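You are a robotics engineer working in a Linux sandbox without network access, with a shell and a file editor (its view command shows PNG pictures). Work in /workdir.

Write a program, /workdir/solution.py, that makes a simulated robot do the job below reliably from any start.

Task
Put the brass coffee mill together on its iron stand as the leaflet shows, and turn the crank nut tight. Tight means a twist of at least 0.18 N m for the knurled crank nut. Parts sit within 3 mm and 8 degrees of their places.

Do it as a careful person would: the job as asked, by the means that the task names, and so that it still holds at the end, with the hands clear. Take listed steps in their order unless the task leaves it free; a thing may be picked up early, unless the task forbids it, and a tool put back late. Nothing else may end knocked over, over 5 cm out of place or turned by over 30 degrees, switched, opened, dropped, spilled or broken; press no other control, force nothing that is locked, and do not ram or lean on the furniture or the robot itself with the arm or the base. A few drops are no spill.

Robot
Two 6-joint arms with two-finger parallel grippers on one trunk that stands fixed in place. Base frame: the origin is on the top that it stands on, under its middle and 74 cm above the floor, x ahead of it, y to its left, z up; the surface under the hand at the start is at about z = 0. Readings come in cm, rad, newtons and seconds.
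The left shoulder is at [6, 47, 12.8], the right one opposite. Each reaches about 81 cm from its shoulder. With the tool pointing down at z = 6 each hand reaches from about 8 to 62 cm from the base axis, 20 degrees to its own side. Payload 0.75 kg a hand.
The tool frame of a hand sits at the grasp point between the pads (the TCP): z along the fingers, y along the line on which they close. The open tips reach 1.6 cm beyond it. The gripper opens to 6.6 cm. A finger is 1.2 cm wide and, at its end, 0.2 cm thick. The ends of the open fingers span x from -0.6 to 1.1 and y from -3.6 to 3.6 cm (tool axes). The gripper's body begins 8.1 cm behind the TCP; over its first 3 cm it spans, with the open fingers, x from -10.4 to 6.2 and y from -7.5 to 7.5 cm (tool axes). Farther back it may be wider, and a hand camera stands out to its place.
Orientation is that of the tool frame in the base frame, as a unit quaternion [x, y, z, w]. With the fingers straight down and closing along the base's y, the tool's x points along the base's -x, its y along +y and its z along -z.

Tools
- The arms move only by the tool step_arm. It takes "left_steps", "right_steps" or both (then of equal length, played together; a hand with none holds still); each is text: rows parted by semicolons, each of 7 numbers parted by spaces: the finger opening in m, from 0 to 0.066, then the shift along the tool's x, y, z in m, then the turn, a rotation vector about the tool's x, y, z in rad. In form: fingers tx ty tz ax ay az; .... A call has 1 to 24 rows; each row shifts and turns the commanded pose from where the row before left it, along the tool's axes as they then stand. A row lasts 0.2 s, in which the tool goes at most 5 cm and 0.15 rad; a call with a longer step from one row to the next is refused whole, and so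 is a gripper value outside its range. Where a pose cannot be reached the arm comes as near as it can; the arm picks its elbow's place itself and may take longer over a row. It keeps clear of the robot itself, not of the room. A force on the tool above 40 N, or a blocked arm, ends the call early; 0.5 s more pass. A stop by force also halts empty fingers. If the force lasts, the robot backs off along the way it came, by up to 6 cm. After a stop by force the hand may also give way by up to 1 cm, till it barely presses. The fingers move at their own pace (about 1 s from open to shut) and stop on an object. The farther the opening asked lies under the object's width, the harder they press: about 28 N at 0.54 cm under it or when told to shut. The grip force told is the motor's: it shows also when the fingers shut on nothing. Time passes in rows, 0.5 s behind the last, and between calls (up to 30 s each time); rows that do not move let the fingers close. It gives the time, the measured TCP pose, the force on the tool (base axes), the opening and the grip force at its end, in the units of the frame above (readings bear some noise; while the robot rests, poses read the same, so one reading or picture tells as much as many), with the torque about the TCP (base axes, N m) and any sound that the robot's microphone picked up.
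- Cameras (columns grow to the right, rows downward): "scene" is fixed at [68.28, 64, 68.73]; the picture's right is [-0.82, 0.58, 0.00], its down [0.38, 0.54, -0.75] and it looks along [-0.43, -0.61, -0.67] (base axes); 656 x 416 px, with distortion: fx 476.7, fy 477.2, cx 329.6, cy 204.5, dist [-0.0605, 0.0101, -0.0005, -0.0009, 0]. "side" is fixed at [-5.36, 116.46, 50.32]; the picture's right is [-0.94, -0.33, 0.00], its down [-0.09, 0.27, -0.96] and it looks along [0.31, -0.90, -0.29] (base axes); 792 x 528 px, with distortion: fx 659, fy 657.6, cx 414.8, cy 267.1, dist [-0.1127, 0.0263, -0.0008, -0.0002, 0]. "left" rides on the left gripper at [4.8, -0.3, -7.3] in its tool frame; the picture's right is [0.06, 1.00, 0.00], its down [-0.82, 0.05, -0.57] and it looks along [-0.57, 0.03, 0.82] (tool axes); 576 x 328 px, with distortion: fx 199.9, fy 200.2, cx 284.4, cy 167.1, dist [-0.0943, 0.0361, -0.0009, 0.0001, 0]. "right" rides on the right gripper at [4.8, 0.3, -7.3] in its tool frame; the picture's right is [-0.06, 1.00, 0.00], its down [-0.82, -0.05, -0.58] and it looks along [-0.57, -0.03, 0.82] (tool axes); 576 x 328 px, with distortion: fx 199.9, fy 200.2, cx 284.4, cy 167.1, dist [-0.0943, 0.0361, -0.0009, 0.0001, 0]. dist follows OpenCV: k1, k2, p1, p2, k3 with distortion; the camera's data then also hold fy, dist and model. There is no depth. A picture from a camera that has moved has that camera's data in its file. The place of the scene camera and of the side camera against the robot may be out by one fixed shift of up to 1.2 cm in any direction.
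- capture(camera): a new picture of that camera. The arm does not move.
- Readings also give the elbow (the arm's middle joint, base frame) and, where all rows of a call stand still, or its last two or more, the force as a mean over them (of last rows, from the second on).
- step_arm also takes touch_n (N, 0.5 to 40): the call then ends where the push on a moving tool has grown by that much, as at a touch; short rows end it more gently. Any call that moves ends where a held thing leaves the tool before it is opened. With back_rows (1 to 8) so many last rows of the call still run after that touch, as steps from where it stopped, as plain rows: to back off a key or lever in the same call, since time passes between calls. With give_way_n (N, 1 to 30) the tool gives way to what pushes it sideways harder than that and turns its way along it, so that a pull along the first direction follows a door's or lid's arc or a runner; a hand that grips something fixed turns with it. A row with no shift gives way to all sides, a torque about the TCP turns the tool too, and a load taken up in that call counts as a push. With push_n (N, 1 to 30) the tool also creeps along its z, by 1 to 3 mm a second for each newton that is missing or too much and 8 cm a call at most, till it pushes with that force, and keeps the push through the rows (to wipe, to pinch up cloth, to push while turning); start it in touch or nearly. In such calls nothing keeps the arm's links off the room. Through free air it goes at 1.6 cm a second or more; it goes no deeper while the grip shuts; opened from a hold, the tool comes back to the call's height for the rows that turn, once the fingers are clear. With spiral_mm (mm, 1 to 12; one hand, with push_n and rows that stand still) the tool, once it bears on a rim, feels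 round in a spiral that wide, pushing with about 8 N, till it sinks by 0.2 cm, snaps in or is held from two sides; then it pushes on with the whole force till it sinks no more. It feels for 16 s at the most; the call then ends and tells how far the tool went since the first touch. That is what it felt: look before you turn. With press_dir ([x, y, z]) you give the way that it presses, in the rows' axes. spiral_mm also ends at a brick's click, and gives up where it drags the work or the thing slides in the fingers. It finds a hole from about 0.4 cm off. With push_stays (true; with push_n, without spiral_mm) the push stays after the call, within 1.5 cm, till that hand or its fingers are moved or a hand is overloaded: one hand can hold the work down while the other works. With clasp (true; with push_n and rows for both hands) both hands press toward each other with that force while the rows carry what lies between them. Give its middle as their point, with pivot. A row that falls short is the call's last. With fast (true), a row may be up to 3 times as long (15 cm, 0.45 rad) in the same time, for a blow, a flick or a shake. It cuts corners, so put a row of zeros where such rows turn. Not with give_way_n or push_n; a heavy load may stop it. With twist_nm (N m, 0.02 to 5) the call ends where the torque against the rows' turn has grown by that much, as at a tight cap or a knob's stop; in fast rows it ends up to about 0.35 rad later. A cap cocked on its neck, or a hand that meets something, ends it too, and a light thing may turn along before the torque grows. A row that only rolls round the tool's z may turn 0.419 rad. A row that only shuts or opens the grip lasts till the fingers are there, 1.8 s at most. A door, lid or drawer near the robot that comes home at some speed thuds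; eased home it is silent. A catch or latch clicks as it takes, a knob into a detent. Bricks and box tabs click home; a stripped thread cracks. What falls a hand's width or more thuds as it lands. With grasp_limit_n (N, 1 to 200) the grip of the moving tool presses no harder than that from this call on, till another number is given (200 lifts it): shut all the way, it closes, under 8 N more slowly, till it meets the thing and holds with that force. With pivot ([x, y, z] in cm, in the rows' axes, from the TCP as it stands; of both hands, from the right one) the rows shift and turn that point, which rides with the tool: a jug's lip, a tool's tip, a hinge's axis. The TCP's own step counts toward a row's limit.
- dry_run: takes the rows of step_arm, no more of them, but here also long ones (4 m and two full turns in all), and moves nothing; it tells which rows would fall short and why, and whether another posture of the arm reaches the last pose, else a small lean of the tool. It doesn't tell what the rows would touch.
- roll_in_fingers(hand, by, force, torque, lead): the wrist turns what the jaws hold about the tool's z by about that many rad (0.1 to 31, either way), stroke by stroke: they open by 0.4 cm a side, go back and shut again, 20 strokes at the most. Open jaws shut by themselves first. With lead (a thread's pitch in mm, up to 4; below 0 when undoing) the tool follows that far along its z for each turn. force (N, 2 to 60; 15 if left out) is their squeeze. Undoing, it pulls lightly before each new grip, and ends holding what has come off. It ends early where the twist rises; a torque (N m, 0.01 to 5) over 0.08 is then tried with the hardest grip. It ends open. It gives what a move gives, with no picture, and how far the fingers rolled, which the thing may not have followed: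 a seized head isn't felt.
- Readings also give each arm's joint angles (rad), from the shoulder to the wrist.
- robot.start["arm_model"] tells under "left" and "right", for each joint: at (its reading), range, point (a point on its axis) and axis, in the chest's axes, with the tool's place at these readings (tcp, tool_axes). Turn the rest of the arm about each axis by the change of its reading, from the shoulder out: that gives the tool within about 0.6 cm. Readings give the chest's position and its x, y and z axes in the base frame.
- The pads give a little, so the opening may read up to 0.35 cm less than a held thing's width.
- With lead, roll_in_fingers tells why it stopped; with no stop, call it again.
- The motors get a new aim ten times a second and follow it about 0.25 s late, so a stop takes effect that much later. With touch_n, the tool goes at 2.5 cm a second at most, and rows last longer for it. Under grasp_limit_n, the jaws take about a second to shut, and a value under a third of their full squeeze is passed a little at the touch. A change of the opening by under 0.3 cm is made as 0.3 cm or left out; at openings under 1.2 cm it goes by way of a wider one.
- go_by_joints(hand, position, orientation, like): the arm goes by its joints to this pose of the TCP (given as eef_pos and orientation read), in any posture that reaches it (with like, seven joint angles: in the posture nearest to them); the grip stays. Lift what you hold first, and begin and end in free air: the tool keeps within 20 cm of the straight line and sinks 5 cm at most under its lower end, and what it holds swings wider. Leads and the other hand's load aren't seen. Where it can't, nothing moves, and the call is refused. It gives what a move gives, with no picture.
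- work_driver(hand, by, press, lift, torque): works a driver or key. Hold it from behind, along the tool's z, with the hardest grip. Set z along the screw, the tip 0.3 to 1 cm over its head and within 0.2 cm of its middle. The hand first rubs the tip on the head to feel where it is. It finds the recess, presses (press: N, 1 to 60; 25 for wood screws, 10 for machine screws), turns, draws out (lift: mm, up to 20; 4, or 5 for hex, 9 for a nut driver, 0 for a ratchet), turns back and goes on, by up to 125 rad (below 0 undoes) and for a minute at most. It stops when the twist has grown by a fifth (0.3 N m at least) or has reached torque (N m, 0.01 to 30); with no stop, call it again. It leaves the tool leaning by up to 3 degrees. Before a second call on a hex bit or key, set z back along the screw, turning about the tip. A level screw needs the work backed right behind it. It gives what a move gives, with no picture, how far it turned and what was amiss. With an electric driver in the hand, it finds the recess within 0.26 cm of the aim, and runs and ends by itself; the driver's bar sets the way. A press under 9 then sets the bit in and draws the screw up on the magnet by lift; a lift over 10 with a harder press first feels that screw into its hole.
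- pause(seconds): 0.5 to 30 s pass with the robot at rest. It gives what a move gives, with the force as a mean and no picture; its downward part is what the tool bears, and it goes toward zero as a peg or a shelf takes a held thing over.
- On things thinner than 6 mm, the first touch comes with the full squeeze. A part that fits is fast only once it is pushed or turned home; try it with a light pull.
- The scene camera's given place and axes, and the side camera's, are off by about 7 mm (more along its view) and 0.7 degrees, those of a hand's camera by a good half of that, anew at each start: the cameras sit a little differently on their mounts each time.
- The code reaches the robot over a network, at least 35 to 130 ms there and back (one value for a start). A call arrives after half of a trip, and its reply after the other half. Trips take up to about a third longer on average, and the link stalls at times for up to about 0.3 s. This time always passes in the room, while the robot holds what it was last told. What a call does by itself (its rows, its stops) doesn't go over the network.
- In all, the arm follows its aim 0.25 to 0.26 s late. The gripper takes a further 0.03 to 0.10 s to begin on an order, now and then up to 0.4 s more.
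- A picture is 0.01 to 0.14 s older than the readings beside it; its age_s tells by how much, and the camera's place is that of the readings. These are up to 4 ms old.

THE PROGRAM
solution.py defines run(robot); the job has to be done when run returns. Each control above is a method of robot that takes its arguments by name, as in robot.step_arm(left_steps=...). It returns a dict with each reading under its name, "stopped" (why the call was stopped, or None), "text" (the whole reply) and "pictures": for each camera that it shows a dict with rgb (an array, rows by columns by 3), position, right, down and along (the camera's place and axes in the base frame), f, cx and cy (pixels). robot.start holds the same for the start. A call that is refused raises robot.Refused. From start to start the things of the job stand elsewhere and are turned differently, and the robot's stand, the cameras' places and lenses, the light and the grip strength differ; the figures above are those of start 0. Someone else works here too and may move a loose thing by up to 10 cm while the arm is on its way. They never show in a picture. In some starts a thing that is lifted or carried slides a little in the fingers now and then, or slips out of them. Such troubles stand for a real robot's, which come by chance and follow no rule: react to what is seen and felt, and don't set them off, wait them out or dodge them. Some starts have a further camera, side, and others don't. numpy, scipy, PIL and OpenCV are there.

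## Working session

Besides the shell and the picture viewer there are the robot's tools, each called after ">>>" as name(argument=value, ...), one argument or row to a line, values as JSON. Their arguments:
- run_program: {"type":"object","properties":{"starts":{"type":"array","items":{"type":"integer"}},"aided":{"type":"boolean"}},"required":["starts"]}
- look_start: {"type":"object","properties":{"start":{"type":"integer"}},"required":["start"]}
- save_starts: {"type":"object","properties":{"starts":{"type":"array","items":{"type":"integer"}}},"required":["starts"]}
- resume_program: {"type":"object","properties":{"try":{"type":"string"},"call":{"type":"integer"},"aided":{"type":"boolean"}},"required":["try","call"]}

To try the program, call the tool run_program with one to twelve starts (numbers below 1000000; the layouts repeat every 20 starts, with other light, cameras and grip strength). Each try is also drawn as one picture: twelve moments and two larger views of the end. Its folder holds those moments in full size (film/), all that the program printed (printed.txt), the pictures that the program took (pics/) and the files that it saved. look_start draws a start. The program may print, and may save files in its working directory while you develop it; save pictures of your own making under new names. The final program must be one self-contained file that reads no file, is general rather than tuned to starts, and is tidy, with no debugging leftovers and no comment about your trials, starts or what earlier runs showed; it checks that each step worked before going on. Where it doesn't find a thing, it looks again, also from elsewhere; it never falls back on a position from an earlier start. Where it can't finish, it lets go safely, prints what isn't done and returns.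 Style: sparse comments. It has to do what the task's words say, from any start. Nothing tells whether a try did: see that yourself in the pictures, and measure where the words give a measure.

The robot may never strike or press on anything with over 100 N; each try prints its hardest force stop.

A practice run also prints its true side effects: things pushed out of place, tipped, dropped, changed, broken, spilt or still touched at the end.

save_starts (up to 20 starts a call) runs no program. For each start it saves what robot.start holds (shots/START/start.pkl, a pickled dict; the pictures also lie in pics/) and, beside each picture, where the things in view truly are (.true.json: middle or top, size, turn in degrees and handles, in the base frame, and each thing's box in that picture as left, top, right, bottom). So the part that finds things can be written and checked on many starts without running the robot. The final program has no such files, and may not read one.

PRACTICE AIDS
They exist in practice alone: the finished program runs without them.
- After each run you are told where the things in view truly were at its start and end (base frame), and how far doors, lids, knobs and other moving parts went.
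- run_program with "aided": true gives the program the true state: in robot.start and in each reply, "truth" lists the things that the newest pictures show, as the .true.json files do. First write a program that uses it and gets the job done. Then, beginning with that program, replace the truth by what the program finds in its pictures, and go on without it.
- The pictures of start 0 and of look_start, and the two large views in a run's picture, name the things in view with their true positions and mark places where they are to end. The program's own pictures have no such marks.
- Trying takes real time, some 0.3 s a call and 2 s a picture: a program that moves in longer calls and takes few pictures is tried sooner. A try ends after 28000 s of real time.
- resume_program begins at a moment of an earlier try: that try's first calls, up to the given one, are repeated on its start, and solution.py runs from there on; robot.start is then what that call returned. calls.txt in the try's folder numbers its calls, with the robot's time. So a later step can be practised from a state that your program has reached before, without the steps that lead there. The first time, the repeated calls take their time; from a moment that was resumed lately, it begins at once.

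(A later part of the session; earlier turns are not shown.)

View /workdir/runs/022_start14/film.png

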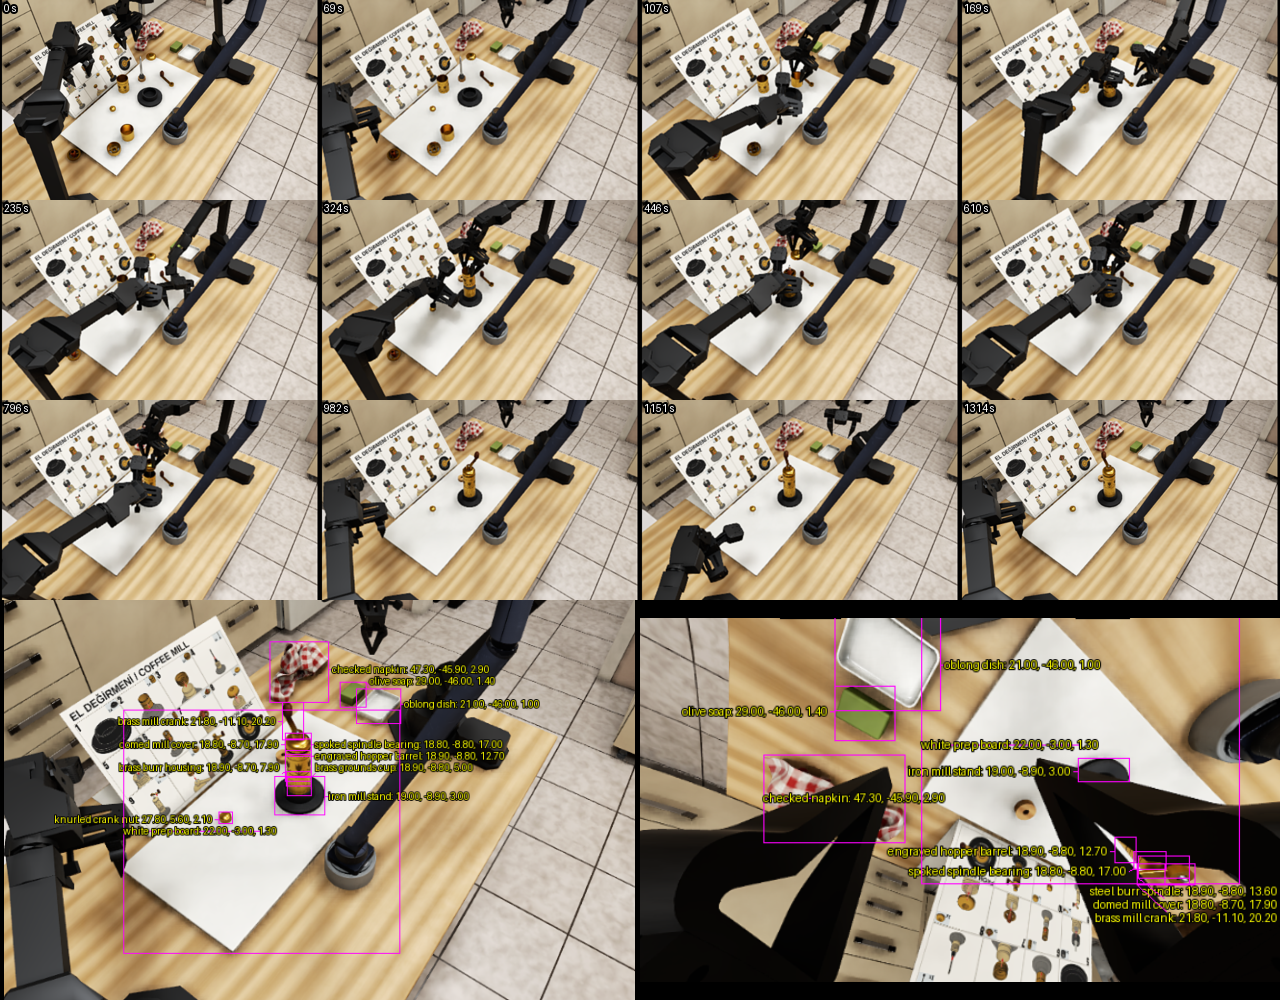

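```bash
cd /workdir && for s in 3 0 19; do echo == $s; grep -E "CHECKPOINT|Setback" runs/022_start$s/printed.txt | tr '\n' ' ' | sed 's/CHECKPOINT//g'; echo; awk '/CHECKPOINT cover/{f=1} /CHECKPOINT tighten/{f=0} f' runs/022_start$s/printed.txt | grep -v -E "sight|grasp" | cut -c1-170; done
```

```text
== 3
[24]  cup t 25 cpu 60 [68]  housing t 91 cpu 62 [127]  spindle t 138 cpu 64 [178]  ring t 181 cpu 66 [252]  barrel t 246 cpu 69 [346]  bearing t 325 cpu 71 [421]  cover t 386 cpu 74 [495]  crank t 450 cpu 77 [565]  nut t 508 cpu 81 Setback: the nut is not where it was [590]  nut t 542 cpu 84 [630]  tighten t 579 cpu 87 [841]  end t 874 cpu 89 
[421] CHECKPOINT cover t 386 cpu 74
[421] grip cover right lean 15 cost 0.0 [ 0.87 -0.16  2.5  -0.05  0.55  0.15]
[431] held cover 4.83 [ 0.01  0.11 -0.01] tilt 1 score 0.74 | true [23.6, -25.8, 6.2] t0 y-90
[434] gauge cover spindle [-1.49 -3.53  1.95] t0.6 true [-1.43 -3.63  1.8 ] t2/1 [[76, 21, 68], [67, 30, 57]] 
[437] gauge cover spindle [-0.04  0.08  1.78] t0.2 true [0.07 0.08 1.7 ] t1/1 [[67, 16, 72], [66, 29, 74]] 
[443] gauge cover spindle [-0.05  0.14  0.49] t0.7 true [0.06 0.18 0.4 ] t1/1 [[67, 12, 72], [66, 26, 76]] 
[459] lowered to 17.66 of 17.80
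[461] gauge cover bearing [-0.05  0.21  0.51] t2.1 true [0.06 0.28 0.35] t3/1 [[69, 67, 69], [69, 54, 61]] 
[466] gauge cover bearing [-0.15  0.1   0.38] t0.5 true [-0.21  0.08  0.25] t1/1 [[70, 72, 73], [69, 58, 65]] 
[483] lowered to 15.43 of 15.40
[485] gauge cover bearing [ 0.04  0.11 -1.93] t0.8 true [-0.11  0.08 -1.75] t1/1 [[68, 67, 61], [66, 55, 51]] 
[489] gauge cover bearing [-0.04 -0.06  0.18] t0.2 true [-0.09  0.11  0.05] t1/1 [[74, 73, 77], [66, 56, 52]] 
[495] square 30 [29 32 34 38 42 47 50 50 46 41 37 32 28 24 23 23 25 27] | true [29.0, -3.0, 13.6] t0 y-55
[495] CHECKPOINT crank t 450 cpu 77
[495] grip crank right lean 15 cost 0.2 [ 0.74  0.13  2.14 -0.25  0.69  0.84]
[505] held crank 2.01 [ 0.   -0.09 -0.01] tilt 2 score 0.71 | true [38.5, -24.6, 6.5] t0 y1
[509] gauge crank spindle [-1.81 -3.55  2.39] t1.0 true [-1.68 -3.57  2.34] t2/0 [[79, 19, 70], [64, 29, 76]] 
[512] gauge crank spindle [0.2  0.01 2.05] t0.4 true [0.12 0.05 1.98] t1/0 [[75, 43, 71], [64, 30, 77]] 
[517] gauge crank spindle [0.15 0.01 0.73] t0.6 true [ 0.03 -0.05  0.73] t1/0 [[74, 35, 71], [64, 28, 73]] 
[535] lowered to 18.45 of 18.80
[537] gauge crank spindle [-0.02  0.05 -0.03] t3.4 true [-0.1   0.08  0.01] t3/0 [[77, 26, 76], [65, 23, 75]] 
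[543] gauge crank spindle [0.08 0.18 0.77] t0.5 true [-0.03  0.21  0.72] t1/0 [[75, 36, 75], [64, 24, 72]] 
[559] lowered to 17.68 of 17.60
[561] gauge crank spindle [ 0.04  0.04 -0.82] t2.4 true [-0.07  0.04 -0.83] t2/1 [[74, 27, 74], [64, 22, 71]] 
[565] gauge crank spindle [ 0.03 -0.02 -0.12] t6.3 true [-0.04 -0.01 -0.1 ] t6/0 [[76, 40, 72], [64, 27, 68]] 
[565] CHECKPOINT nut t 508 cpu 81
[565] grip nut right lean 10 cost 13.7 [ 0.84  0.53  1.49  0.15  1.21 -2.1 ]
Setback: the nut is not where it was
[584] setback
[588] map nut 0.43 e0.9
[590] map nut 0.57 e0.8
[590] CHECKPOINT nut t 542 cpu 84
[592] map nut 0.65 e0.8
[592] grip nut right lean 10 cost 1.6 [ 0.93  0.44  1.63 -0.18  1.02  1.26]
[603] held nut 2.51 [-0.08 -0.01  0.05] tilt 0 score 0.68 | true [35.5, -12.3, 5.9] t1 y-58
[606] gauge nut crank [-2.   -3.63  2.4 ] t1.1 true [-1.98 -3.66  2.47] t1/6 [[75, 75, 63], [60, 64, 48]] 
[609] gauge nut crank [-0.22 -0.03  2.27] t0.1 true [-0.3  -0.05  2.37] t1/6 [[64, 48, 71], [59, 64, 51]] 
[614] gauge nut crank [-0.03  0.03  0.53] t0.8 true [-0.2   0.03  0.57] t1/6 [[66, 66, 67], [61, 67, 61]] 
[624] lowered to 19.05 of 19.00
[626] gauge nut crank [-0.04 -0.01 -0.22] t1.3 true [-0.02 -0.02 -0.14] t0/6 [[68, 71, 69], [61, 66, 50]] 
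[630] gauge nut crank [-0.05 -0.04  0.12] t1.9 true [-0.13 -0.1   0.07] t0/6 [[71, 76, 76], [61, 65, 67]] 
== 0
[28]  cup t 63 cpu 57 [66]  housing t 105 cpu 58 [110]  spindle t 142 cpu 60 [167]  ring t 187 cpu 62 [237]  barrel t 252 cpu 65 [356]  bearing t 345 cpu 69 [431]  cover t 409 cpu 71 [508]  crank t 481 cpu 75 [615]  nut t 567 cpu 80 [753]  tighten t 671 cpu 86 [1215]  end t 1189 cpu 90 
[431] CHECKPOINT cover t 409 cpu 71
[431] grip cover right lean 15 cost 0.2 [ 0.44  0.37  1.77 -0.01  0.74  0.19]
[441] held cover 4.87 [ 0.06  0.17 -0.04] tilt 0 score 0.65 | true [47.7, -26.7, 5.4] t1 y29
[444] gauge cover spindle [-1.79 -3.25  2.83] t1.3 true [-1.68 -3.5   2.7 ] t1/1 [[67, 20, 64], [63, 24, 72]] 
[447] gauge cover spindle [-0.01 -0.06  1.93] t0.2 true [ 0.1  -0.19  1.9 ] t1/1 [[60, 9, 73], [64, 26, 71]] 
[457] gauge cover spindle [-0.07 -0.01  0.67] t1.0 true [-0.01 -0.19  0.6 ] t2/1 [[61, 13, 72], [64, 30, 82]] 
[464] lowered to 17.71 of 17.80
[466] gauge cover bearing [-0.04  0.14  0.46] t2.0 true [0.05 0.11 0.45] t3/1 [[58, 67, 67], [66, 52, 66]] 
[496] lowered to 15.47 of 15.40
[498] gauge cover bearing [-0.   -0.02 -1.67] t2.6 true [-0.05 -0.11 -1.75] t2/1 [[62, 61, 60], [70, 74, 72]] 
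[502] gauge cover bearing [ 0.07  0.01 -0.12] t1.4 true [ 0.01 -0.12  0.05] t1/1 [[64, 62, 72], [62, 48, 53]] 
[508] square 15 [34 37 39 39 37 34 30 27 24 22 21 21 21 21 22 25 28 31] | true [33.2, -0.7, 13.6] t0 y-76
[508] CHECKPOINT crank t 481 cpu 75
[508] grip crank right lean 15 cost 0.9 [ 0.51  0.26  1.95  0.31  0.82 -1.22]
[519] held crank 2.01 [ 0.05 -0.1   0.01] tilt 1 score 0.71 | true [39.5, -20.0, 6.3] t0 y76
[523] gauge crank spindle [-1.93 -3.25  2.5 ] t0.7 true [-1.77 -3.36  2.46] t2/0 [[65, 23, 73], [62, 24, 69]] 
[526] gauge crank spindle [ 0.05 -0.02  2.05] t0.6 true [ 0.22 -0.11  2.08] t1/0 [[64, 33, 71], [63, 24, 68]] 
[530] gauge crank spindle [-0.   -0.04  0.43] t0.4 true [ 0.11 -0.14  0.43] t1/0 [[66, 25, 69], [63, 26, 70]] 
[546] lowered to 18.88 of 18.80
[548] gauge crank spindle [0.07 0.11 0.15] t1.9 true [ 0.07 -0.04  0.07] t1/1 [[66, 13, 73], [63, 20, 64]] 
[553] gauge crank spindle [ 0.02 -0.05  0.6 ] t0.1 true [ 0.12 -0.12  0.65] t1/0 [[66, 14, 72], [62, 19, 63]] 
[556] lowered to 19.41 of 17.60
[558] gauge crank spindle [-0.03 -0.16  1.47] t1.2 true [ 0.12 -0.22  1.5 ] t2/0 [[66, 27, 70], [61, 22, 64]] 
[560] gauge crank spindle [ 0.07 -0.17  1.51] t1.2 true [ 0.12 -0.23  1.49] t2/0 [[66, 25, 69], [61, 22, 63]] 
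[567] gauge crank spindle [-0.08  0.03  0.89] t0.2 true [0.03 0.01 0.86] t1/0 [[65, 17, 72], [61, 20, 64]] 
[580] lowered to 18.52 of 17.60
[582] gauge crank spindle [ 0.05  0.08 -0.22] t8.4 true [ 0.13  0.04 -0.72] t19/1 [[67, 11, 34], [62, 21, 67]] trust [0.9 0.1 1.  0.1]
[584] gauge crank spindle [-0.05  0.07  0.15] t19.2 true [-0.01 -0.01  0.02] t19/1 [[66, 23, 74], [62, 24, 64]] 
[590] gauge crank spindle [0.09 0.12 0.86] t1.0 true [0.16 0.1  0.93] t1/0 [[64, 27, 74], [62, 22, 70]] 
[600] lowered to 18.23 of 17.60
[602] gauge crank spindle [ 0.03  0.02 -0.27] t1.4 true [ 0.13 -0.06 -0.27] t1/2 [[66, 10, 69], [62, 18, 65]] 
[609] lowered to 17.61 of 17.60
[611] gauge crank spindle [ 0.06 -0.03 -0.85] t2.1 true [ 0.15  0.03 -0.87] t2/2 [[62, 20, 69], [65, 22, 60]] 
[615] gauge crank spindle [ 0.   -0.01 -0.07] t6.8 true [-0.04 -0.07 -0.16] t7/1 [[65, 17, 74], [62, 23, 61]] 
[615] CHECKPOINT nut t 567 cpu 80
[615] grip nut left lean 20 cost 0.7 [-0.73  0.5   1.57 -0.1   0.73  0.11]
[625] held nut 2.33 [-0.07  0.03  0.02] tilt 1 score 0.62 | true [44.3, 11.0, 5.3] t1 y-115
[628] gauge nut crank [-2.82  3.45  2.52] t0.1 true [-2.75  3.42  2.54] t1/7 [[71, 63, 61], [59, 50, 46]] 
[631] gauge nut crank [ 0.25 -0.14  2.1 ] t0.5 true [0.25 0.01 2.32] t1/7 [[57, 62, 65], [58, 51, 31]] 
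[635] gauge nut crank [-0.05  0.18  1.03] t0.2 true [-0.05  0.22  1.03] t0/7 [[55, 62, 61], [59, 51, 58]] 
[653] lowered to 19.99 of 19.00
[655] gauge nut crank [-0.23  0.32  0.57] t1.9 true [-0.17  0.34  0.53] t1/7 [[58, 65, 59], [59, 50, 54]] 
[657] gauge nut crank [-0.22  0.33  0.58] t1.9 true [-0.16  0.35  0.63] t1/7 [[60, 64, 59], [60, 51, 58]] 
[662] gauge nut crank [0.08 0.1  0.64] t0.2 true [0.15 0.12 0.64] t1/7 [[56, 64, 59], [59, 48, 59]] 
[695] lowered to 19.45 of 19.00
[697] gauge nut crank [ 0.14 -0.    0.1 ] t1.3 true [0.14 0.14 0.16] t0/6 [[62, 64, 60], [60, 49, 53]] 
[699] gauge nut crank [0.15 0.   0.11] t1.3 true [0.14 0.14 0.16] t0/6 [[61, 64, 60], [60, 49, 54]] 
[704] gauge nut crank [-0.09  0.08  0.47] t0.3 true [-0.05  0.12  0.44] t1/6 [[58, 63, 57], [60, 47, 68]] 
[710] lowered to 20.17 of 19.00
[712] gauge nut crank [-0.03  0.07  0.94] t0.8 true [0.06 0.12 0.94] t2/6 [[58, 61, 59], [60, 50, 57]] 
[714] gauge nut crank [-0.04  0.06  0.95] t0.9 true [0.06 0.12 0.93] t2/6 [[58, 62, 59], [59, 50, 57]] 
[725] lowered to 20.52 of 19.00
[727] gauge nut crank [-0.05  0.3   1.47] t1.3 true [-0.03  0.32  1.44] t2/6 [[57, 61, 59], [58, 49, 59]] 
[729] gauge nut crank [-0.03  0.3   1.48] t1.4 true [-0.03  0.32  1.44] t2/6 [[56, 60, 60], [57, 51, 59]] 
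[734] gauge nut crank [0.01 0.   0.95] t0.4 true [0.05 0.12 0.94] t1/6 [[58, 61, 57], [59, 51, 56]] 
[747] lowered to 19.19 of 19.00
[749] gauge nut crank [-0.11 -0.1  -0.15] t2.1 true [-0.07 -0.06 -0.13] t1/6 [[59, 69, 59], [61, 53, 66]] 
[753] gauge nut crank [-0.04 -0.08  0.14] t2.5 true [-0.05 -0.05  0.17] t1/7 [[62, 62, 81], [62, 53, 64]] 
== 19
[37]  cup t 94 cpu 73 [86]  housing t 144 cpu 75 [123]  spindle t 180 cpu 77 [206]  ring t 258 cpu 82 [280]  barrel t 326 cpu 85 [356]  bearing t 396 cpu 87 [457]  cover t 486 cpu 91 [515]  crank t 544 cpu 93 [558]  nut t 586 cpu 97 [594]  tighten t 620 cpu 99 [786]  end t 889 cpu 101 
[457] CHECKPOINT cover t 486 cpu 91
[457] grip cover right lean 35 cost 4.0 [ 0.5   0.47  1.65  0.23  0.77 -0.18]
[466] held cover 4.97 [-0.13  0.03 -0.07] tilt 20 score 0.53 | true [48.1, -20.2, 5.3] t20 y156
[469] gauge cover spindle [-1.74 -3.73  2.39] t1.1 true [-1.81 -3.64  2.4 ] t1/1 [[62, 17, 64], [70, 34, 70]] 
[472] gauge cover spindle [ 0.04 -0.07  2.4 ] t0.3 true [ 0.15 -0.03  2.3 ] t0/1 [[59, 51, 69], [71, 34, 74]] 
[477] gauge cover spindle [ 0.01 -0.06  0.37] t0.3 true [ 0.05 -0.04  0.3 ] t1/1 [[60, 15, 64], [71, 30, 73]] 
[484] lowered to 17.54 of 17.80
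[486] gauge cover bearing [ 0.04 -0.13  0.28] t1.6 true [ 0.1  -0.13  0.25] t2/0 [[59, 56, 64], [73, 62, 63]] 
[503] lowered to 15.48 of 15.40
[505] gauge cover bearing [ 0.07 -0.07 -1.7 ] t3.6 true [ 0.09 -0.06 -1.75] t0/0 [[59, 54, 55], [70, 57, 57]] 
[509] gauge cover bearing [ 0.05 -0.01  0.05] t0.3 true [-0.    0.1  -0.05] t0/0 [[61, 52, 66], [68, 59, 58]] 
[515] square 15 [29 32 35 36 34 30 25 22 20 19 18 18 18 18 19 21 23 26] | true [28.2, 5.0, 13.6] t0 y-74
[515] CHECKPOINT crank t 544 cpu 93
[515] grip crank right lean 35 cost 6.5 [ 1.12  0.45  1.77 -0.83  0.87  1.69]
[525] held crank 2.04 [ 0.04  0.12 -0.08] tilt 0 score 0.65 | true [32.4, -10.3, 6.5] t0 y-176
[528] gauge crank spindle [-1.67 -3.76  2.37] t0.1 true [-1.62 -3.64  2.3 ] t0/0 [[64, 43, 59], [65, 32, 58]] 
[531] gauge crank spindle [-0.02 -0.07  2.19] t0.2 true [ 0.08 -0.04  2.21] t1/0 [[84, 0, 59], [64, 32, 68]] 
[536] gauge crank spindle [-0.   -0.06  0.33] t0.3 true [ 0.07 -0.05  0.29] t0/0 [[81, 0, 56], [64, 31, 65]] 
[539] lowered to 18.61 of 18.80
[541] gauge crank spindle [-0.02 -0.1   0.09] t1.7 true [ 0.16  0.   -0.04] t1/1 [[72, 0, 49], [66, 22, 52]] 
[545] gauge crank spindle [ 0.04 -0.07  0.28] t2.3 true [ 0.24 -0.04  0.34] t0/0 [[72, 0, 54], [64, 25, 49]] 
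[552] lowered to 17.49 of 17.60
[554] gauge crank spindle [ 0.03 -0.04 -0.96] t1.7 true [ 0.14  0.01 -1.11] t1/1 [[67, 55, 46], [66, 30, 38]] 
[558] gauge crank spindle [-0.04 -0.01 -0.04] t6.5 true [ 0.07 -0.02 -0.21] t7/1 [[65, 48, 52], [65, 26, 60]] 
[558] CHECKPOINT nut t 586 cpu 97
[558] grip nut left lean 10 cost 0.0 [-0.66  0.4   1.72 -0.02  0.82  0.11]
[567] held nut 2.48 [0.03 0.04 0.04] tilt 2 score 0.59 | true [43.0, 18.7, 5.5] t1 y143
[570] gauge nut crank [-1.96  3.9   2.46] t1.7 true [-2.02  3.94  2.44] t2/7 [[70, 82, 57], [56, 56, 37]] 
[573] gauge nut crank [-0.01  0.09  2.27] t0.7 true [-0.03  0.14  2.32] t1/7 [[61, 54, 63], [55, 57, 40]] 
[576] gauge nut crank [-0.02 -0.01  0.83] t0.7 true [-0.04  0.05  0.82] t1/7 [[61, 57, 65], [54, 55, 46]] 
[588] lowered to 19.14 of 19.00
[590] gauge nut crank [-0.04  0.11 -0.14] t2.8 true [-0.06  0.08 -0.19] t2/8 [[69, 77, 62], [55, 58, 37]] 
[594] gauge nut crank [-0.09  0.09  0.13] t2.5 true [-0.16  0.03  0.13] t1/6 [[67, 77, 71], [56, 58, 51]] 
```

```bash
cd /workdir && sed -n '70,89p;202,245p' runs/022_start14/printed.txt | cut -c1-190; cat dev/ovs.py dev/mv.py
```

```text
[321] CHECKPOINT bearing t 342 cpu 73
[321] grip bearing left lean 30 cost 2.2 [-0.31 -0.08  2.5  -0.72  0.84  2.06]
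[324] sight bearing [-0.01 -0.2  -0.07] tilt 1 score 0.68 like 0.28
[326] sight bearing [0.02 0.   0.  ] tilt 0 score 0.69 like 0.29
[328] grasp miss [-0.03 -0.03 -0.05]
[331] held bearing 1.63 [ 0.05 -0.1  -0.02] tilt 1 score 0.64 | true [25.3, 30.0, 5.4] t1 y-130
[334] gauge bearing spindle [-0.69  3.98  1.96] t0.8 true [-0.69  3.84  1.85] t1/0 [[64, 20, 55], [60, 33, 62]] 
[338] gauge bearing spindle [-0.34 -0.28  1.87] t0.7 true [-0.36 -0.3   1.85] t1/0 [[53, 44, 59], [61, 33, 60]] 
[342] gauge bearing spindle [-0.21  0.02  1.06] t0.3 true [-0.18 -0.    1.05] t0/0 [[56, 36, 60], [61, 34, 56]] 
[369] lowered to 15.54 of 15.60
[371] gauge bearing barrel [0.15 0.01 0.54] t2.5 true [ 0.18 -0.04  0.5 ] t2/0 [[52, 68, 52], [65, 67, 64]] 
[377] gauge bearing barrel [-0.07  0.03  0.54] t1.6 true [-0.07 -0.    0.5 ] t2/0 [[64, 71, 54], [64, 68, 64]] 
[404] lowered to 15.18 of 14.40
[406] gauge bearing barrel [0.09 0.04 0.21] t2.8 true [0.09 0.09 0.2 ] t3/0 [[55, 71, 51], [63, 65, 64]] 
[408] gauge bearing barrel [0.1  0.05 0.2 ] t2.8 true [0.09 0.09 0.2 ] t3/0 [[54, 70, 50], [64, 66, 64]] 
[413] gauge bearing barrel [-0.14 -0.04  0.49] t0.4 true [-0.14  0.02  0.4 ] t0/0 [[58, 72, 53], [63, 65, 68]] 
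[419] lowered to 14.47 of 14.40
[421] gauge bearing barrel [-0.08  0.01 -0.53] t1.2 true [-0.14 -0.06 -0.6 ] t1/0 [[64, 70, 51], [63, 68, 67]] 
[425] gauge bearing barrel [-0.07 -0.01  0.06] t0.5 true [-0.04  0.02  0.  ] t0/0 [[58, 63, 62], [63, 68, 70]] 
[425] CHECKPOINT cover t 430 cpu 77
[895] CHECKPOINT cover t 828 cpu 95
[895] grip cover right lean 15 cost 4.1 [ 1.38  0.16  1.51 -0.29  1.5   1.74]
[897] sight cover [ 0.11 -0.    0.  ] tilt 3 score 0.83 like 0.43
[899] sight cover [ 0.02  0.01 -0.03] tilt 3 score 0.83 like 0.43
[901] grasp miss [0.03 0.02 0.05]
[904] held cover 4.86 [-0.03  0.    0.  ] tilt 2 score 0.69 | true [18.9, -8.8, 21.5] t2 y-1
[906] gauge cover spindle [0.02 0.   0.26] t1.9 true [-0.07 -0.12  0.2 ] t2/0 [[59, 16, 69], [50, 20, 63]] 
[911] gauge cover spindle [ 0.08 -0.08  0.69] t1.0 true [ 0.06 -0.13  0.6 ] t1/0 [[58, 26, 70], [49, 25, 70]] 
[921] lowered to 17.71 of 17.80
[923] gauge cover bearing [ 0.05 -0.    0.44] t1.2 true [-0.11 -0.06 -1.35] t2/1 [[61, 62, 71], [52, 18, 62]] 
[935] lowered to 15.89 of 15.40
[937] gauge cover bearing [-0.03 -0.03 -1.32] t2.0 true [-0.02 -0.07 -1.35] t2/0 [[63, 69, 71], [60, 47, 61]] 
[947] lowered to 15.82 of 15.40
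[949] gauge cover bearing [ 0.    0.03 -1.38] t1.1 true [-0.1  -0.03 -1.35] t1/1 [[62, 70, 71], [60, 49, 60]] 
[953] gauge cover bearing [-0.04 -0.02  0.37] t1.1 true [-0.09  0.13  0.45] t1/0 [[61, 73, 82], [60, 48, 65]] 
[959] square 75 [26 25 24 22 21 19 20 21 22 22 22 22 23 24 27 28 28 27] | true [18.8, -8.7, 13.6] t0 y-99
[959] CHECKPOINT crank t 890 cpu 97
[959] grip crank right lean 15 cost 1.1 [ 1.05  0.02  2.31  0.29  0.91 -1.9 ]
[961] sight crank [ 0.18 -0.12  0.62] tilt 1 score 0.77 like 0.09
[963] sight crank [-0.02  0.04 -0.07] tilt 1 score 0.70 like 0.00
[966] grasp miss [-0.    0.07  0.14]
[969] held crank 2.05 [ 0.03 -0.08  0.25] tilt 1 score 0.77 | true [18.7, -22.1, 6.6] t0 y-16
[973] gauge crank spindle [-1.08 -3.94  2.13] t1.5 true [-1.18 -4.13  2.39] t1/0 [[69, 46, 77], [60, 15, 69]] 
[976] gauge crank spindle [-0.14  0.02  1.79] t0.3 true [-0.16 -0.19  2.22] t1/0 [[72, 0, 71], [60, 16, 73]] 
[981] gauge crank spindle [-0.19 -0.12  0.6 ] t0.1 true [-0.25 -0.29  1.  ] t0/0 [[73, 0, 70], [59, 20, 67]] 
[984] gauge crank spindle [-0.03 -0.08  0.54] t0.7 true [-0.04 -0.37  0.97] t1/0 [[67, 0, 70], [59, 19, 65]] 
[994] lowered to 18.82 of 18.80
[996] gauge crank spindle [-0.06 -0.08  0.42] t2.4 true [-0.08 -0.33  0.79] t2/0 [[72, 0, 68], [62, 19, 65]] 
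[1004] lowered to 17.62 of 17.60
[1006] gauge crank spindle [-0.05  0.49 -0.8 ] t5.7 true [-0.09 -0.07 -0.33] t3/0 [[68, 48, 68], [64, 14, 57]] 
[1009] lowered to 17.65 of 17.60
[1011] gauge crank spindle [ 0.01  0.44 -0.99] t1.2 true [-0.18 -0.41 -0.73] t2/3 [[58, 26, 66], [63, 25, 43]] 
[1017] lowered to 17.46 of 17.60
[1019] gauge crank spindle [ 0.26  0.58 -0.86] t1.9 true [-0.05 -0.4  -0.62] t2/6 [[50, 42, 68], [56, 25, 44]] trust [0.4 0.8 0.8 0.8 0.8]
[1024] gauge crank spindle [ 0.09  0.48 -0.46] t4.4 true [-0.32 -0.76 -0.73] t5/9 [[50, 21, 64], [48, 25, 45]] trust [0.1 0.9 0.8 0.6]
[1025]   STOPPED stopped in row 3 (right hand): the held thing left the tool
[1029] gauge crank spindle [-0.89 -0.89 -0.12] t9.5 true [-0.02  0.04  0.37] t10/1 [[48, 26, 19], [59, 18, 44]] 
Setback: the crank is not on its seat
[1029] setback
[1031] CHECKPOINT crank t 950 cpu 102
[1031] grip crank right lean 15 cost 13.6 [ 1.04  0.09  1.58  0.38  1.54 -1.75]
[1034] sight crank [-0.37 -0.08 -0.17] tilt 17 score 0.27 like 0.00
Setback: the crank is not where it was
[1034] setback
"""usage: ovs.py run cols call... : pictures with their fits; -z crops round the fits"""
exec(open('/workdir/dev/env.py').read())
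a = [x for x in sys.argv[1:] if x != '-z']; k, cols = a[0], int(a[1]); L = loadlog(k); F = picfiles(k)[-len(L):]; ims, labs = [], []
for c in map(int, a[2:]):
    i = min(range(len(L)), key=lambda i: abs(L[i]['call'] - c)); e = L[i]; im = loadpic(F[i])['rgb']
    im = (255 * (im / 255.) ** 0.7).astype(np.uint8); s, o = 1, np.zeros(2)
    if '-z' in sys.argv:
        U = np.vstack([f['uv'] for f in e['fits'][-1:]] + [[[288, 164]]] * (not e['fits'] or not len(e['fits'][-1]['uv']))); o = np.clip(U.mean(0) - 80, 0, (416, 168)).astype(int); s = 3
        im = cv2.resize(im[o[1]:o[1] + 160, o[0]:o[0] + 160], None, fx=3, fy=3, interpolation=cv2.INTER_CUBIC)
    for f, col in zip(e['fits'][::-1], [(0, 255, 0), (0, 255, 255), (80, 80, 255)]):
        for (u, v), w in zip(f['uv'], f['w']): cv2.circle(im, (int((u - o[0] + .5) * s), int((v - o[1] + .5) * s)), 0 if s == 1 else 1, col if w > 0.4 else (255, 0, 0), -1)
    ims.append(im); labs.append('%d %s %s' % (e['call'], e['cam'][0], ' '.join('%.2f' % f['score'] for f in e['fits'])))
f = min(1, 1500 / cols / ims[0].shape[1])
sheet([cv2.resize(i, None, fx=f, fy=f, interpolation=cv2.INTER_AREA) for i in ims], cols, '/workdir/pics/s.png', labs)
import pickle,sys,glob,numpy as np
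np.set_printoptions(suppress=True,linewidth=200,precision=1,formatter={'float':lambda v:'%6.1f'%v})
M=pickle.load(open(sorted(glob.glob('/workdir/runs/%s*'%sys.argv[1]))[0]+'/moves.pkl','rb'))
a,b=int(sys.argv[2]),int(sys.argv[3])
for m in M:
    if a<=m['n']<b: print(m['n'],m['side'][0],len(m['aims']),'daim',(m['aims'][-1]-m['aim0'])*1e3,'dq',(m['q']-m['q0'])*1e3,'lag',(m['aims'][-1]-m['q'])*1e3)
```

```bash
cd /workdir && sed -n '/\[565\] CHECK/,/\[592\] grip/p' runs/022_start3/printed.txt | cut -c1-170; echo; python3 dev/mv.py 022_start0 635 750 | awk '{printf "%s\n",$0}' | cut -c1-175 | head -90
```

```text
[565] CHECKPOINT nut t 508 cpu 81
[565] grip nut right lean 10 cost 13.7 [ 0.84  0.53  1.49  0.15  1.21 -2.1 ]
[568] sight nut [-0.85 -0.49  0.07] tilt 5 score 0.77 like 0.37
[570] sight nut [-0.02  0.05  0.11] tilt 2 score 0.68 like 0.28
[581] grasp miss [-0.1   0.04  0.26]
Setback: the nut is not where it was
[584] setback
[588] map nut 0.43 e0.9
[590] map nut 0.57 e0.8
[590] CHECKPOINT nut t 542 cpu 84
[592] map nut 0.65 e0.8
[592] grip nut right lean 10 cost 1.6 [ 0.93  0.44  1.63 -0.18  1.02  1.26]

635 l 1 daim [   0.0    0.0    0.0   -5.2   -0.6   -0.4] dq [  -0.8   -0.1   -1.7   -9.0    1.9   -2.2] lag [  -4.2  -20.3   -3.7   -0.9    1.8    2.1]
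636 l 1 daim [   0.0    0.0    0.0   10.7   -1.1    1.3] dq [  -1.3    1.0   -2.8    6.6    5.8    2.9] lag [  -2.9  -21.3   -1.0    3.1   -5.1    0.5]
637 l 1 daim [   0.0    0.0    0.0    4.7   -4.0    0.8] dq [   1.9   -0.8    1.2    7.3   -2.3    3.6] lag [  -4.8  -20.5   -2.2    0.5   -6.8   -2.3]
638 l 1 daim [   0.0    0.0    0.0   -9.3   -3.1   -6.1] dq [  -0.2   -0.8    0.6   -1.7   -0.7   -0.2] lag [  -4.6  -19.7   -2.8   -7.1   -9.1   -8.2]
639 l 1 daim [   0.0    0.0    0.0   -4.2   -3.2   -0.7] dq [  -1.2    0.0   -0.2   -8.2   -5.2   -1.6] lag [  -3.4  -19.7   -2.6   -3.1   -7.1   -7.3]
640 l 1 daim [   0.0    0.0    0.0    8.8    3.7    6.0] dq [   0.1   -0.5   -0.4    7.7    3.2    1.6] lag [  -3.5  -19.2   -2.2   -1.9   -6.6   -2.9]
641 l 2 daim [   0.0   22.4    0.0    0.0    0.0    0.0] dq [  -0.8    2.0    3.1    1.2   -6.9   -0.6] lag [  -2.7    1.2   -5.4   -3.1    0.3   -2.3]
642 l 1 daim [   0.0    0.0    0.0   -0.5    3.6   -0.1] dq [  -0.1    3.4   -4.8   -0.2    5.8   -0.2] lag [  -2.7   -2.2   -0.6   -3.4   -1.9   -2.2]
643 l 1 daim [   0.0    0.0    0.0   -0.2    3.0   -0.0] dq [  -0.5    2.5   -7.5    1.4   15.2   -0.1] lag [  -2.2   -4.8    6.9   -5.0  -14.1   -2.1]
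644 l 1 daim [   0.0    0.0    0.0   -0.3   -6.5   -0.1] dq [  -0.1    1.9   -4.0   -0.3   -5.4   -0.9] lag [  -2.0   -6.6   10.9   -5.0  -15.1   -1.3]
645 l 1 daim [   0.0    0.0    0.0    0.3    5.9    0.1] dq [   0.0   -0.1    0.5   -0.0   -0.4    0.0] lag [  -2.0   -6.6   10.4   -4.6   -8.8   -1.2]
646 l 1 daim [   0.0    0.0    0.0    0.3    3.9    0.1] dq [   0.3   -1.1    1.9   -1.2    1.3    1.1] lag [  -2.3   -5.5    8.5   -3.1   -6.2   -2.2]
647 l 2 daim [   0.0    6.4    0.0    0.0    0.0    0.0] dq [   0.4    0.6    5.9   -0.4   -2.0    0.6] lag [  -2.7    0.3    2.6   -2.7   -4.2   -2.7]
648 l 1 daim [   0.0    0.0    0.0    0.3   -4.6    0.0] dq [  -0.0    1.8    0.9   -0.3    1.8   -0.0] lag [  -2.7   -1.5    1.8   -2.1  -10.6   -2.7]
649 l 1 daim [   0.0    0.0    0.0    0.6   -4.1    0.1] dq [  -0.8    1.7   -3.4    1.9   -9.4   -1.5] lag [  -1.9   -3.2    5.2   -3.4   -5.4   -1.2]
650 l 1 daim [   0.0    0.0    0.0    0.8    9.3    0.2] dq [   0.0   -1.0    2.9   -0.4    3.0    0.8] lag [  -1.9   -2.2    2.3   -2.3    0.9   -1.8]
651 l 2 daim [   0.0    6.4    0.0    0.0    0.0    0.0] dq [   0.0   -0.1    0.4   -0.0   -0.4    0.0] lag [  -1.9    4.3    1.8   -2.3    1.3   -1.8]
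652 l 1 daim [  -3.1  -24.7   -7.3   -2.5    2.9    2.1] dq [  -0.3   -0.4    0.4   -2.2   12.5   -1.5] lag [  -4.7  -20.0   -5.9   -2.6   -8.3    1.8]
657 l 2 daim [   0.5  -30.4   30.7    0.2  -51.4  -11.1] dq [  -0.9  -23.3    6.0   -5.0  -44.3   -5.2] lag [  -4.2  -25.8   15.3    1.8  -13.3   -7.0]
658 l 2 daim [  11.4   24.9   24.7    5.2   -5.1   -0.8] dq [   2.0    0.6   28.9    8.2  -10.8   -4.0] lag [   5.2   -1.4   11.1   -1.2   -7.6   -3.8]
659 l 2 daim [  -0.6    8.4  -17.2   -6.0    7.8    8.2] dq [   0.6    8.0   -7.2   -1.5   10.1   -0.5] lag [   4.1   -1.1    1.2   -5.7   -9.9    4.8]
662 l 1 daim [   0.0    0.0    0.0   -5.2    2.2   -5.7] dq [   0.1   -0.2   -1.8   -7.9    1.0   -0.6] lag [   3.5   -0.3    0.8   -4.4   -6.9   -1.8]
663 l 1 daim [   0.0    0.0    0.0    4.8    2.5    0.3] dq [  -0.4    3.1   -4.2    1.5   -0.8   -2.3] lag [   4.0   -3.4    5.0   -1.1   -3.6    0.8]
664 l 1 daim [   0.0    0.0    0.0    1.5    7.4    0.3] dq [   0.2   -0.9    2.1   -0.4   -1.0    2.0] lag [   3.8   -2.4    2.9    0.8    4.8   -1.0]
665 l 1 daim [   0.0    0.0    0.0    1.4    6.4    0.2] dq [   0.3    2.2   -2.6   -0.5   21.2    0.7] lag [   3.5   -4.6    5.5    2.7  -10.0   -1.4]
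666 l 1 daim [   0.0    0.0    0.0    1.1  -11.9    0.1] dq [  -0.6    0.1    1.7    6.3   -7.9   -2.5] lag [   4.1   -4.7    3.8   -2.5  -14.0    1.2]
667 l 1 daim [   0.0    0.0    0.0   -6.0   -4.0   -0.5] dq [  -0.0   -0.3   -0.2   -3.2  -10.5    1.3] lag [   4.1   -4.4    4.0   -5.3   -7.5   -0.6]
668 l 1 daim [   0.0    0.0    0.0   -0.1    7.5    0.0] dq [   0.6    1.1   -1.5   -2.0   -0.5    0.7] lag [   3.5   -5.6    5.5   -3.5    0.5   -1.3]
669 l 1 daim [   0.0    0.0    0.0    0.1    7.5    0.1] dq [   0.4    0.8   -0.0   -1.5   10.0   -0.7] lag [   3.1   -6.3    5.5   -1.9   -2.1   -0.6]
670 l 2 daim [   0.0    6.4    0.0    0.0    0.0    0.0] dq [   0.2    0.1    0.5   -0.1   -0.6    0.2] lag [   2.9   -0.1    5.1   -1.8   -1.5   -0.8]
671 l 1 daim [   0.0    0.0    0.0    0.2   -4.3    0.0] dq [  -1.0    5.4   -1.0    1.7    5.6   -2.1] lag [   3.9   -5.5    6.0   -3.4  -11.4    1.4]
672 l 1 daim [   0.0    0.0    0.0    4.0   -4.7    0.1] dq [   0.2   -1.3    2.1    6.1  -11.4   -0.7] lag [   3.8   -4.2    4.0   -5.4   -4.6    2.2]
673 l 1 daim [   0.0    0.0    0.0   -7.8    5.6   -0.6] dq [  -0.5    0.3    2.0   -5.4   -0.9   -0.2] lag [   4.3   -4.5    2.0   -7.8    1.9    1.7]
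674 l 1 daim [   0.0    0.0    0.0    4.3    3.1    0.2] dq [   0.9    0.3   -0.3   -3.1    0.7    1.1] lag [   3.4   -4.8    2.3   -0.4    4.3    0.8]
675 l 1 daim [   0.0    0.0    0.0    1.9    2.8    0.3] dq [  -0.1   -0.6    1.0    0.0   -0.4   -0.1] lag [   3.4   -4.2    1.3    1.4    7.5    1.2]
676 l 1 daim [   0.0    0.0    0.0    2.0    2.2    0.3] dq [   0.0   -0.5    0.2    1.0    3.3   -1.1] lag [   3.4   -3.7    1.2    2.4    6.4    2.5]
677 l 2 daim [   0.0    6.4    0.0    0.0    0.0    0.0] dq [  -0.4    1.1   -5.1    2.1   12.2    0.9] lag [   3.8    1.6    6.3    0.3   -5.8    1.6]
678 l 1 daim [   0.0    0.0    0.0    0.2  -11.8   -0.0] dq [   0.3    1.3   -0.5    0.1   -5.2    0.5] lag [   3.5    0.2    6.7    0.3  -12.4    1.1]
679 l 1 daim [   0.0    0.0    0.0   -3.7   -4.3   -0.1] dq [  -0.5    4.0   -5.8    0.8   -2.9   -2.3] lag [   4.0   -3.8   12.5   -4.2  -13.9    3.3]
680 l 1 daim [   0.0    0.0    0.0   -0.1    5.8    0.0] dq [   0.5   -1.4    3.0   -1.1   -4.5    1.7] lag [   3.5   -2.4    9.6   -3.1   -3.5    1.7]
681 l 1 daim [   0.0    0.0    0.0   -0.3    5.3   -0.0] dq [   0.3   -1.2    2.8   -4.9   -1.6    2.4] lag [   3.2   -1.1    6.7    1.5    3.3   -0.7]
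682 l 1 daim [   0.0    0.0    0.0    6.3    4.2    0.5] dq [   0.2    0.1   -1.3   -0.1    5.8   -1.0] lag [   3.0   -1.2    8.0    7.9    1.7    0.7]
683 l 1 daim [   0.0    0.0    0.0    3.0   -0.1    0.4] dq [   0.3    0.8   -1.9    1.4    1.8    1.1] lag [   2.7   -2.1    9.9    9.5   -0.1   -0.1]
684 l 2 daim [   0.0    6.4    0.0    0.0    0.0    0.0] dq [   0.3   -1.0    1.4    5.1   -1.7    1.9] lag [   2.4    5.3    8.4    4.4    1.6   -2.0]
685 l 1 daim [   0.0    0.0    0.0   -7.4    0.0   -0.6] dq [  -0.1   -0.6    1.0    0.0   -0.4   -0.1] lag [   2.5    6.0    7.4   -3.0    2.0   -2.5]
686 l 1 daim [   0.0    0.0    0.0   -4.2   -0.5   -0.6] dq [  -1.0    1.5   -3.0   -4.9    7.3   -3.7] lag [   3.5    4.4   10.4   -2.3   -5.9    0.6]
687 l 1 daim [   0.0    0.0    0.0    5.5   -6.4    0.4] dq [   0.6    1.5   -3.0    3.1   -1.0    3.2] lag [   2.9    2.9   13.4    0.1  -11.3   -2.2]
688 l 2 daim [   0.0    6.4    0.0    0.0    0.0    0.0] dq [   0.2    0.5    1.9    0.7  -11.4   -1.3] lag [   2.7    8.8   11.6   -0.6    0.1   -0.9]
689 l 1 daim [   0.0    0.0    0.0   -5.6   10.2   -0.3] dq [  -0.5    0.6   -2.0   -3.8    8.3   -0.5] lag [   3.2    8.2   13.6   -2.4    2.0   -0.7]
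690 l 1 daim [   0.0    0.0    0.0    4.9    2.4    0.3] dq [  -0.1    0.4   -0.6    0.0    0.2   -0.1] lag [   3.3    7.8   14.2    2.5    4.1   -0.3]
691 l 1 daim [   0.0    0.0    0.0    2.1    2.7    0.3] dq [  -0.5   -1.6    2.7    5.7   -2.6   -0.6] lag [   3.8    9.4   11.5   -1.0    9.5    0.6]
692 l 1 daim [   0.0    0.0    0.0   -4.9    2.6   -0.2] dq [   0.9    1.1   -2.3   -6.8    4.4    1.1] lag [   2.8    8.3   13.7    0.9    7.6   -0.7]
693 l 2 daim [   0.0    6.4    0.0    0.0    0.0    0.0] dq [  -0.4    1.0   -2.3    1.1    4.3   -1.6] lag [   3.2   13.7   16.1   -0.2    3.4    0.8]
694 l 1 daim [   0.6  -12.1   -9.8    0.5   -9.2    0.8] dq [   0.1    1.1   -2.0    2.7    0.2   -0.0] lag [   3.7    0.5    8.2   -2.4   -6.0    1.6]
699 l 2 daim [ -13.3  -35.9   35.6    1.1  -27.2    7.4] dq [  -3.0   -9.1   15.1    1.7  -16.5    3.5] lag [  -7.2  -24.5   23.5   -3.1  -11.2    2.5]
700 l 2 daim [  -0.4  -10.8    7.5   -0.5   -8.7   -1.2] dq [   0.3   -7.9   14.1   -1.9  -11.8    1.8] lag [  -7.9  -27.4   16.9   -1.7   -8.2   -0.5]
701 l 2 daim [  -0.7   -2.9  -19.6    4.4    5.0   -8.0] dq [  -2.8   -6.5    0.8    4.8   -1.0   -1.4] lag [  -5.8  -23.8   -3.5   -2.1   -2.1   -7.1]
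704 l 1 daim [   0.0    0.0    0.0    0.4   -6.1    0.0] dq [  -0.5    0.7   -7.3   -1.9    4.3   -0.0] lag [  -6.3  -23.2   -0.5   -0.5   -8.8   -8.6]
705 l 1 daim [   0.0    0.0    0.0    3.3   -2.4    0.4] dq [  -0.5    1.1   -3.6    0.8   -6.9   -1.2] lag [  -5.8  -24.3    3.1    1.9   -4.3   -6.9]
706 l 1 daim [   0.0    0.0    0.0    3.7    8.8    0.6] dq [   0.8   -4.2    3.6    1.9    9.2    1.3] lag [  -6.6  -20.1   -0.5    3.8   -4.7   -7.6]
707 l 1 daim [   0.0    0.0    0.0    0.1   -7.7   -0.0] dq [  -1.3   -0.8    1.0    3.9  -10.2   -2.1] lag [  -5.3  -19.2   -1.5    0.0   -2.2   -5.5]
708 l 2 daim [   0.0   22.4    0.0    0.0    0.0    0.0] dq [   0.0    0.5    0.2    1.7    0.2   -0.1] lag [  -5.4    2.6   -1.8   -1.7   -2.4   -5.4]
709 l 1 daim [  -1.4  -25.1   -6.1   -1.2    4.0   -3.2] dq [   1.0   -0.3   -3.9   -5.2    8.9    1.8] lag [  -7.8  -22.1   -4.0    2.3   -7.3  -10.4]
714 l 1 daim [   0.0    0.0    0.0    3.8    7.2    5.6] dq [  -1.6    0.8   -4.1    0.9    6.8   -2.3] lag [  -6.4  -20.7   -3.4    2.1   -4.1   -3.1]
715 l 1 daim [   0.0    0.0    0.0    6.7    2.3    1.0] dq [  -0.1   -0.2   -0.8   11.8    0.8   -0.7] lag [  -6.3  -20.4   -2.6   -3.0   -2.6   -1.3]
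716 l 1 daim [   0.0    0.0    0.0   -6.7    2.0   -0.5] dq [  -0.3    0.5   -1.5   -6.0    7.0    1.6] lag [  -5.9  -20.9   -1.1   -3.8   -7.6   -3.4]
717 l 1 daim [   0.0    0.0    0.0    5.4   -5.0    0.3] dq [  -0.4   -0.2    0.3    6.5   -3.6    0.3] lag [  -5.5  -20.8   -1.4   -4.8   -9.0   -3.4]
718 l 2 daim [   0.0    6.4    0.0    0.0    0.0    0.0] dq [   0.1   -2.0    0.8   -0.8   -1.5    0.2] lag [  -5.6  -12.4   -2.2   -4.0   -7.5   -3.6]
719 l 1 daim [   0.0    0.0    0.0   -5.0    3.5   -0.3] dq [  -0.6   -0.0   -0.8   -4.3    0.6   -0.4] lag [  -5.0  -12.3   -1.4   -4.7   -4.6   -3.4]
720 l 1 daim [   0.0    0.0    0.0    6.3    1.5    0.5] dq [   0.1   -0.1   -0.4   -0.8    2.4   -0.9] lag [  -5.1  -12.3   -1.1    2.4   -5.5   -2.0]
721 l 1 daim [   0.0    0.0    0.0    3.8   -0.5    0.6] dq [   0.1    1.2   -2.8    9.0    2.1   -0.4] lag [  -5.2  -13.4    1.7   -2.8   -8.1   -1.0]
722 l 1 daim [   0.0    0.0    0.0   -7.4    0.1   -5.7] dq [  -0.9    1.4   -3.7   -2.1    2.8   -2.7] lag [  -4.3  -14.8    5.4   -8.1  -10.9   -4.0]
723 l 2 daim [   0.0    6.4    0.0    0.0    0.0    0.0] dq [   0.6   -1.7    2.9   -3.0   -0.5    0.7] lag [  -4.8   -6.7    2.5   -5.2  -10.4   -4.8]
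724 l 1 daim [  -3.1  -13.2   -9.9    4.2    5.9   -6.2] dq [  -0.2    1.2  -10.1   -1.6    7.9   -0.3] lag [  -7.8  -21.1    2.6    0.7  -12.3  -10.7]
729 l 2 daim [  14.2   18.9  -15.1  -21.8    8.4   -0.3] dq [   1.0    1.8   -6.1  -20.5    2.0   -4.5] lag [   4.7   -1.3  -11.7   -2.6   -1.9   -8.8]
730 l 2 daim [   3.1   17.1   -9.0   -1.3    6.5    9.2] dq [   4.2   11.8  -12.6   -1.0    9.9   -1.6] lag [   3.7    4.1   -8.1   -2.8   -5.3    2.0]
731 l 2 daim [  -1.0    5.3   16.5   -0.3   -5.4    5.8] dq [   0.2    0.5    9.8   -1.1  -13.2    1.8] lag [   2.5    8.9   -1.4   -1.9    2.5    6.1]
734 l 1 daim [   0.0    0.0    0.0   -5.3   10.7   -5.8] dq [  -0.4    5.2   -3.5   -7.5   16.8   -1.7] lag [   2.3    5.7   -3.5   -2.0    0.8    2.0]
735 l 1 daim [   0.0    0.0    0.0    5.5   -3.9    0.4] dq [   0.0    0.0    1.6    7.2   -2.0   -0.2] lag [   2.2    5.7   -5.1   -3.6   -1.2    2.6]
736 l 1 daim [   0.0    0.0    0.0   -7.0   -1.2   -0.6] dq [  -0.2    4.4   -0.2   -7.0    3.6    1.8] lag [   2.5    1.2   -4.9   -3.6   -6.0    0.2]
737 l 1 daim [   0.0    0.0    0.0    5.8   -2.7    0.4] dq [   0.7    1.0   -0.9    1.3   -6.4   -1.0] lag [   1.8    0.2   -4.0    0.9   -2.2    1.5]
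738 l 1 daim [   0.0    0.0    0.0    0.1    6.1    0.0] dq [  -0.8    0.3    0.3    2.7    7.8   -2.1] lag [   2.6   -0.1   -4.2   -1.7   -3.9    3.6]
739 l 1 daim [   0.0    0.0    0.0   -0.4   -5.0   -0.1] dq [   0.4    2.5   -4.4   -1.1    3.6    0.3] lag [   2.2   -2.6    0.2   -1.0  -12.5    3.3]
740 l 2 daim [   0.0    6.4    0.0    0.0    0.0    0.0] dq [  -0.4    2.0   -2.8    1.2   -5.6    0.7] lag [   2.6    1.8    3.0   -2.2   -6.9    2.6]
741 l 2 daim [   0.0    6.4    0.0    0.0    0.0    0.0] dq [  -0.6    5.4    6.0    0.0   -6.8   -1.1] lag [   3.1    2.8   -3.0   -2.2   -0.2    3.7]
742 l 2 daim [   0.0    3.3    0.0    0.0    0.0    0.0] dq [   0.0    0.0    0.0    0.0    0.0    0.0] lag [   3.1    6.1   -3.0   -2.2   -0.2    3.7]
743 l 2 daim [   0.0    3.3    0.0    0.0    0.0    0.0] dq [  -0.1    0.4   -0.6    0.0    0.2   -0.1] lag [   3.3    9.0   -2.4   -2.3   -0.4    3.8]
744 l 2 daim [   0.0    3.3    0.0    0.0    0.0    0.0] dq [   0.6    5.0   -8.4   -0.2    3.5    0.4] lag [   2.7    7.3    6.0   -2.1   -3.8    3.4]
745 l 2 daim [   0.0    3.5    0.0    0.0    0.0    0.0] dq [   0.3    2.9   -5.1   -1.1    3.9    0.2] lag [   2.4    7.8   11.1   -1.0   -7.7    3.2]
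746 l 1 daim [   0.7   -5.0  -14.1   -1.2    7.6    0.5] dq [  -0.0    1.2   -3.0    0.5    4.7    1.6] lag [   3.2    1.6    0.0   -2.7   -4.8    2.1]
```

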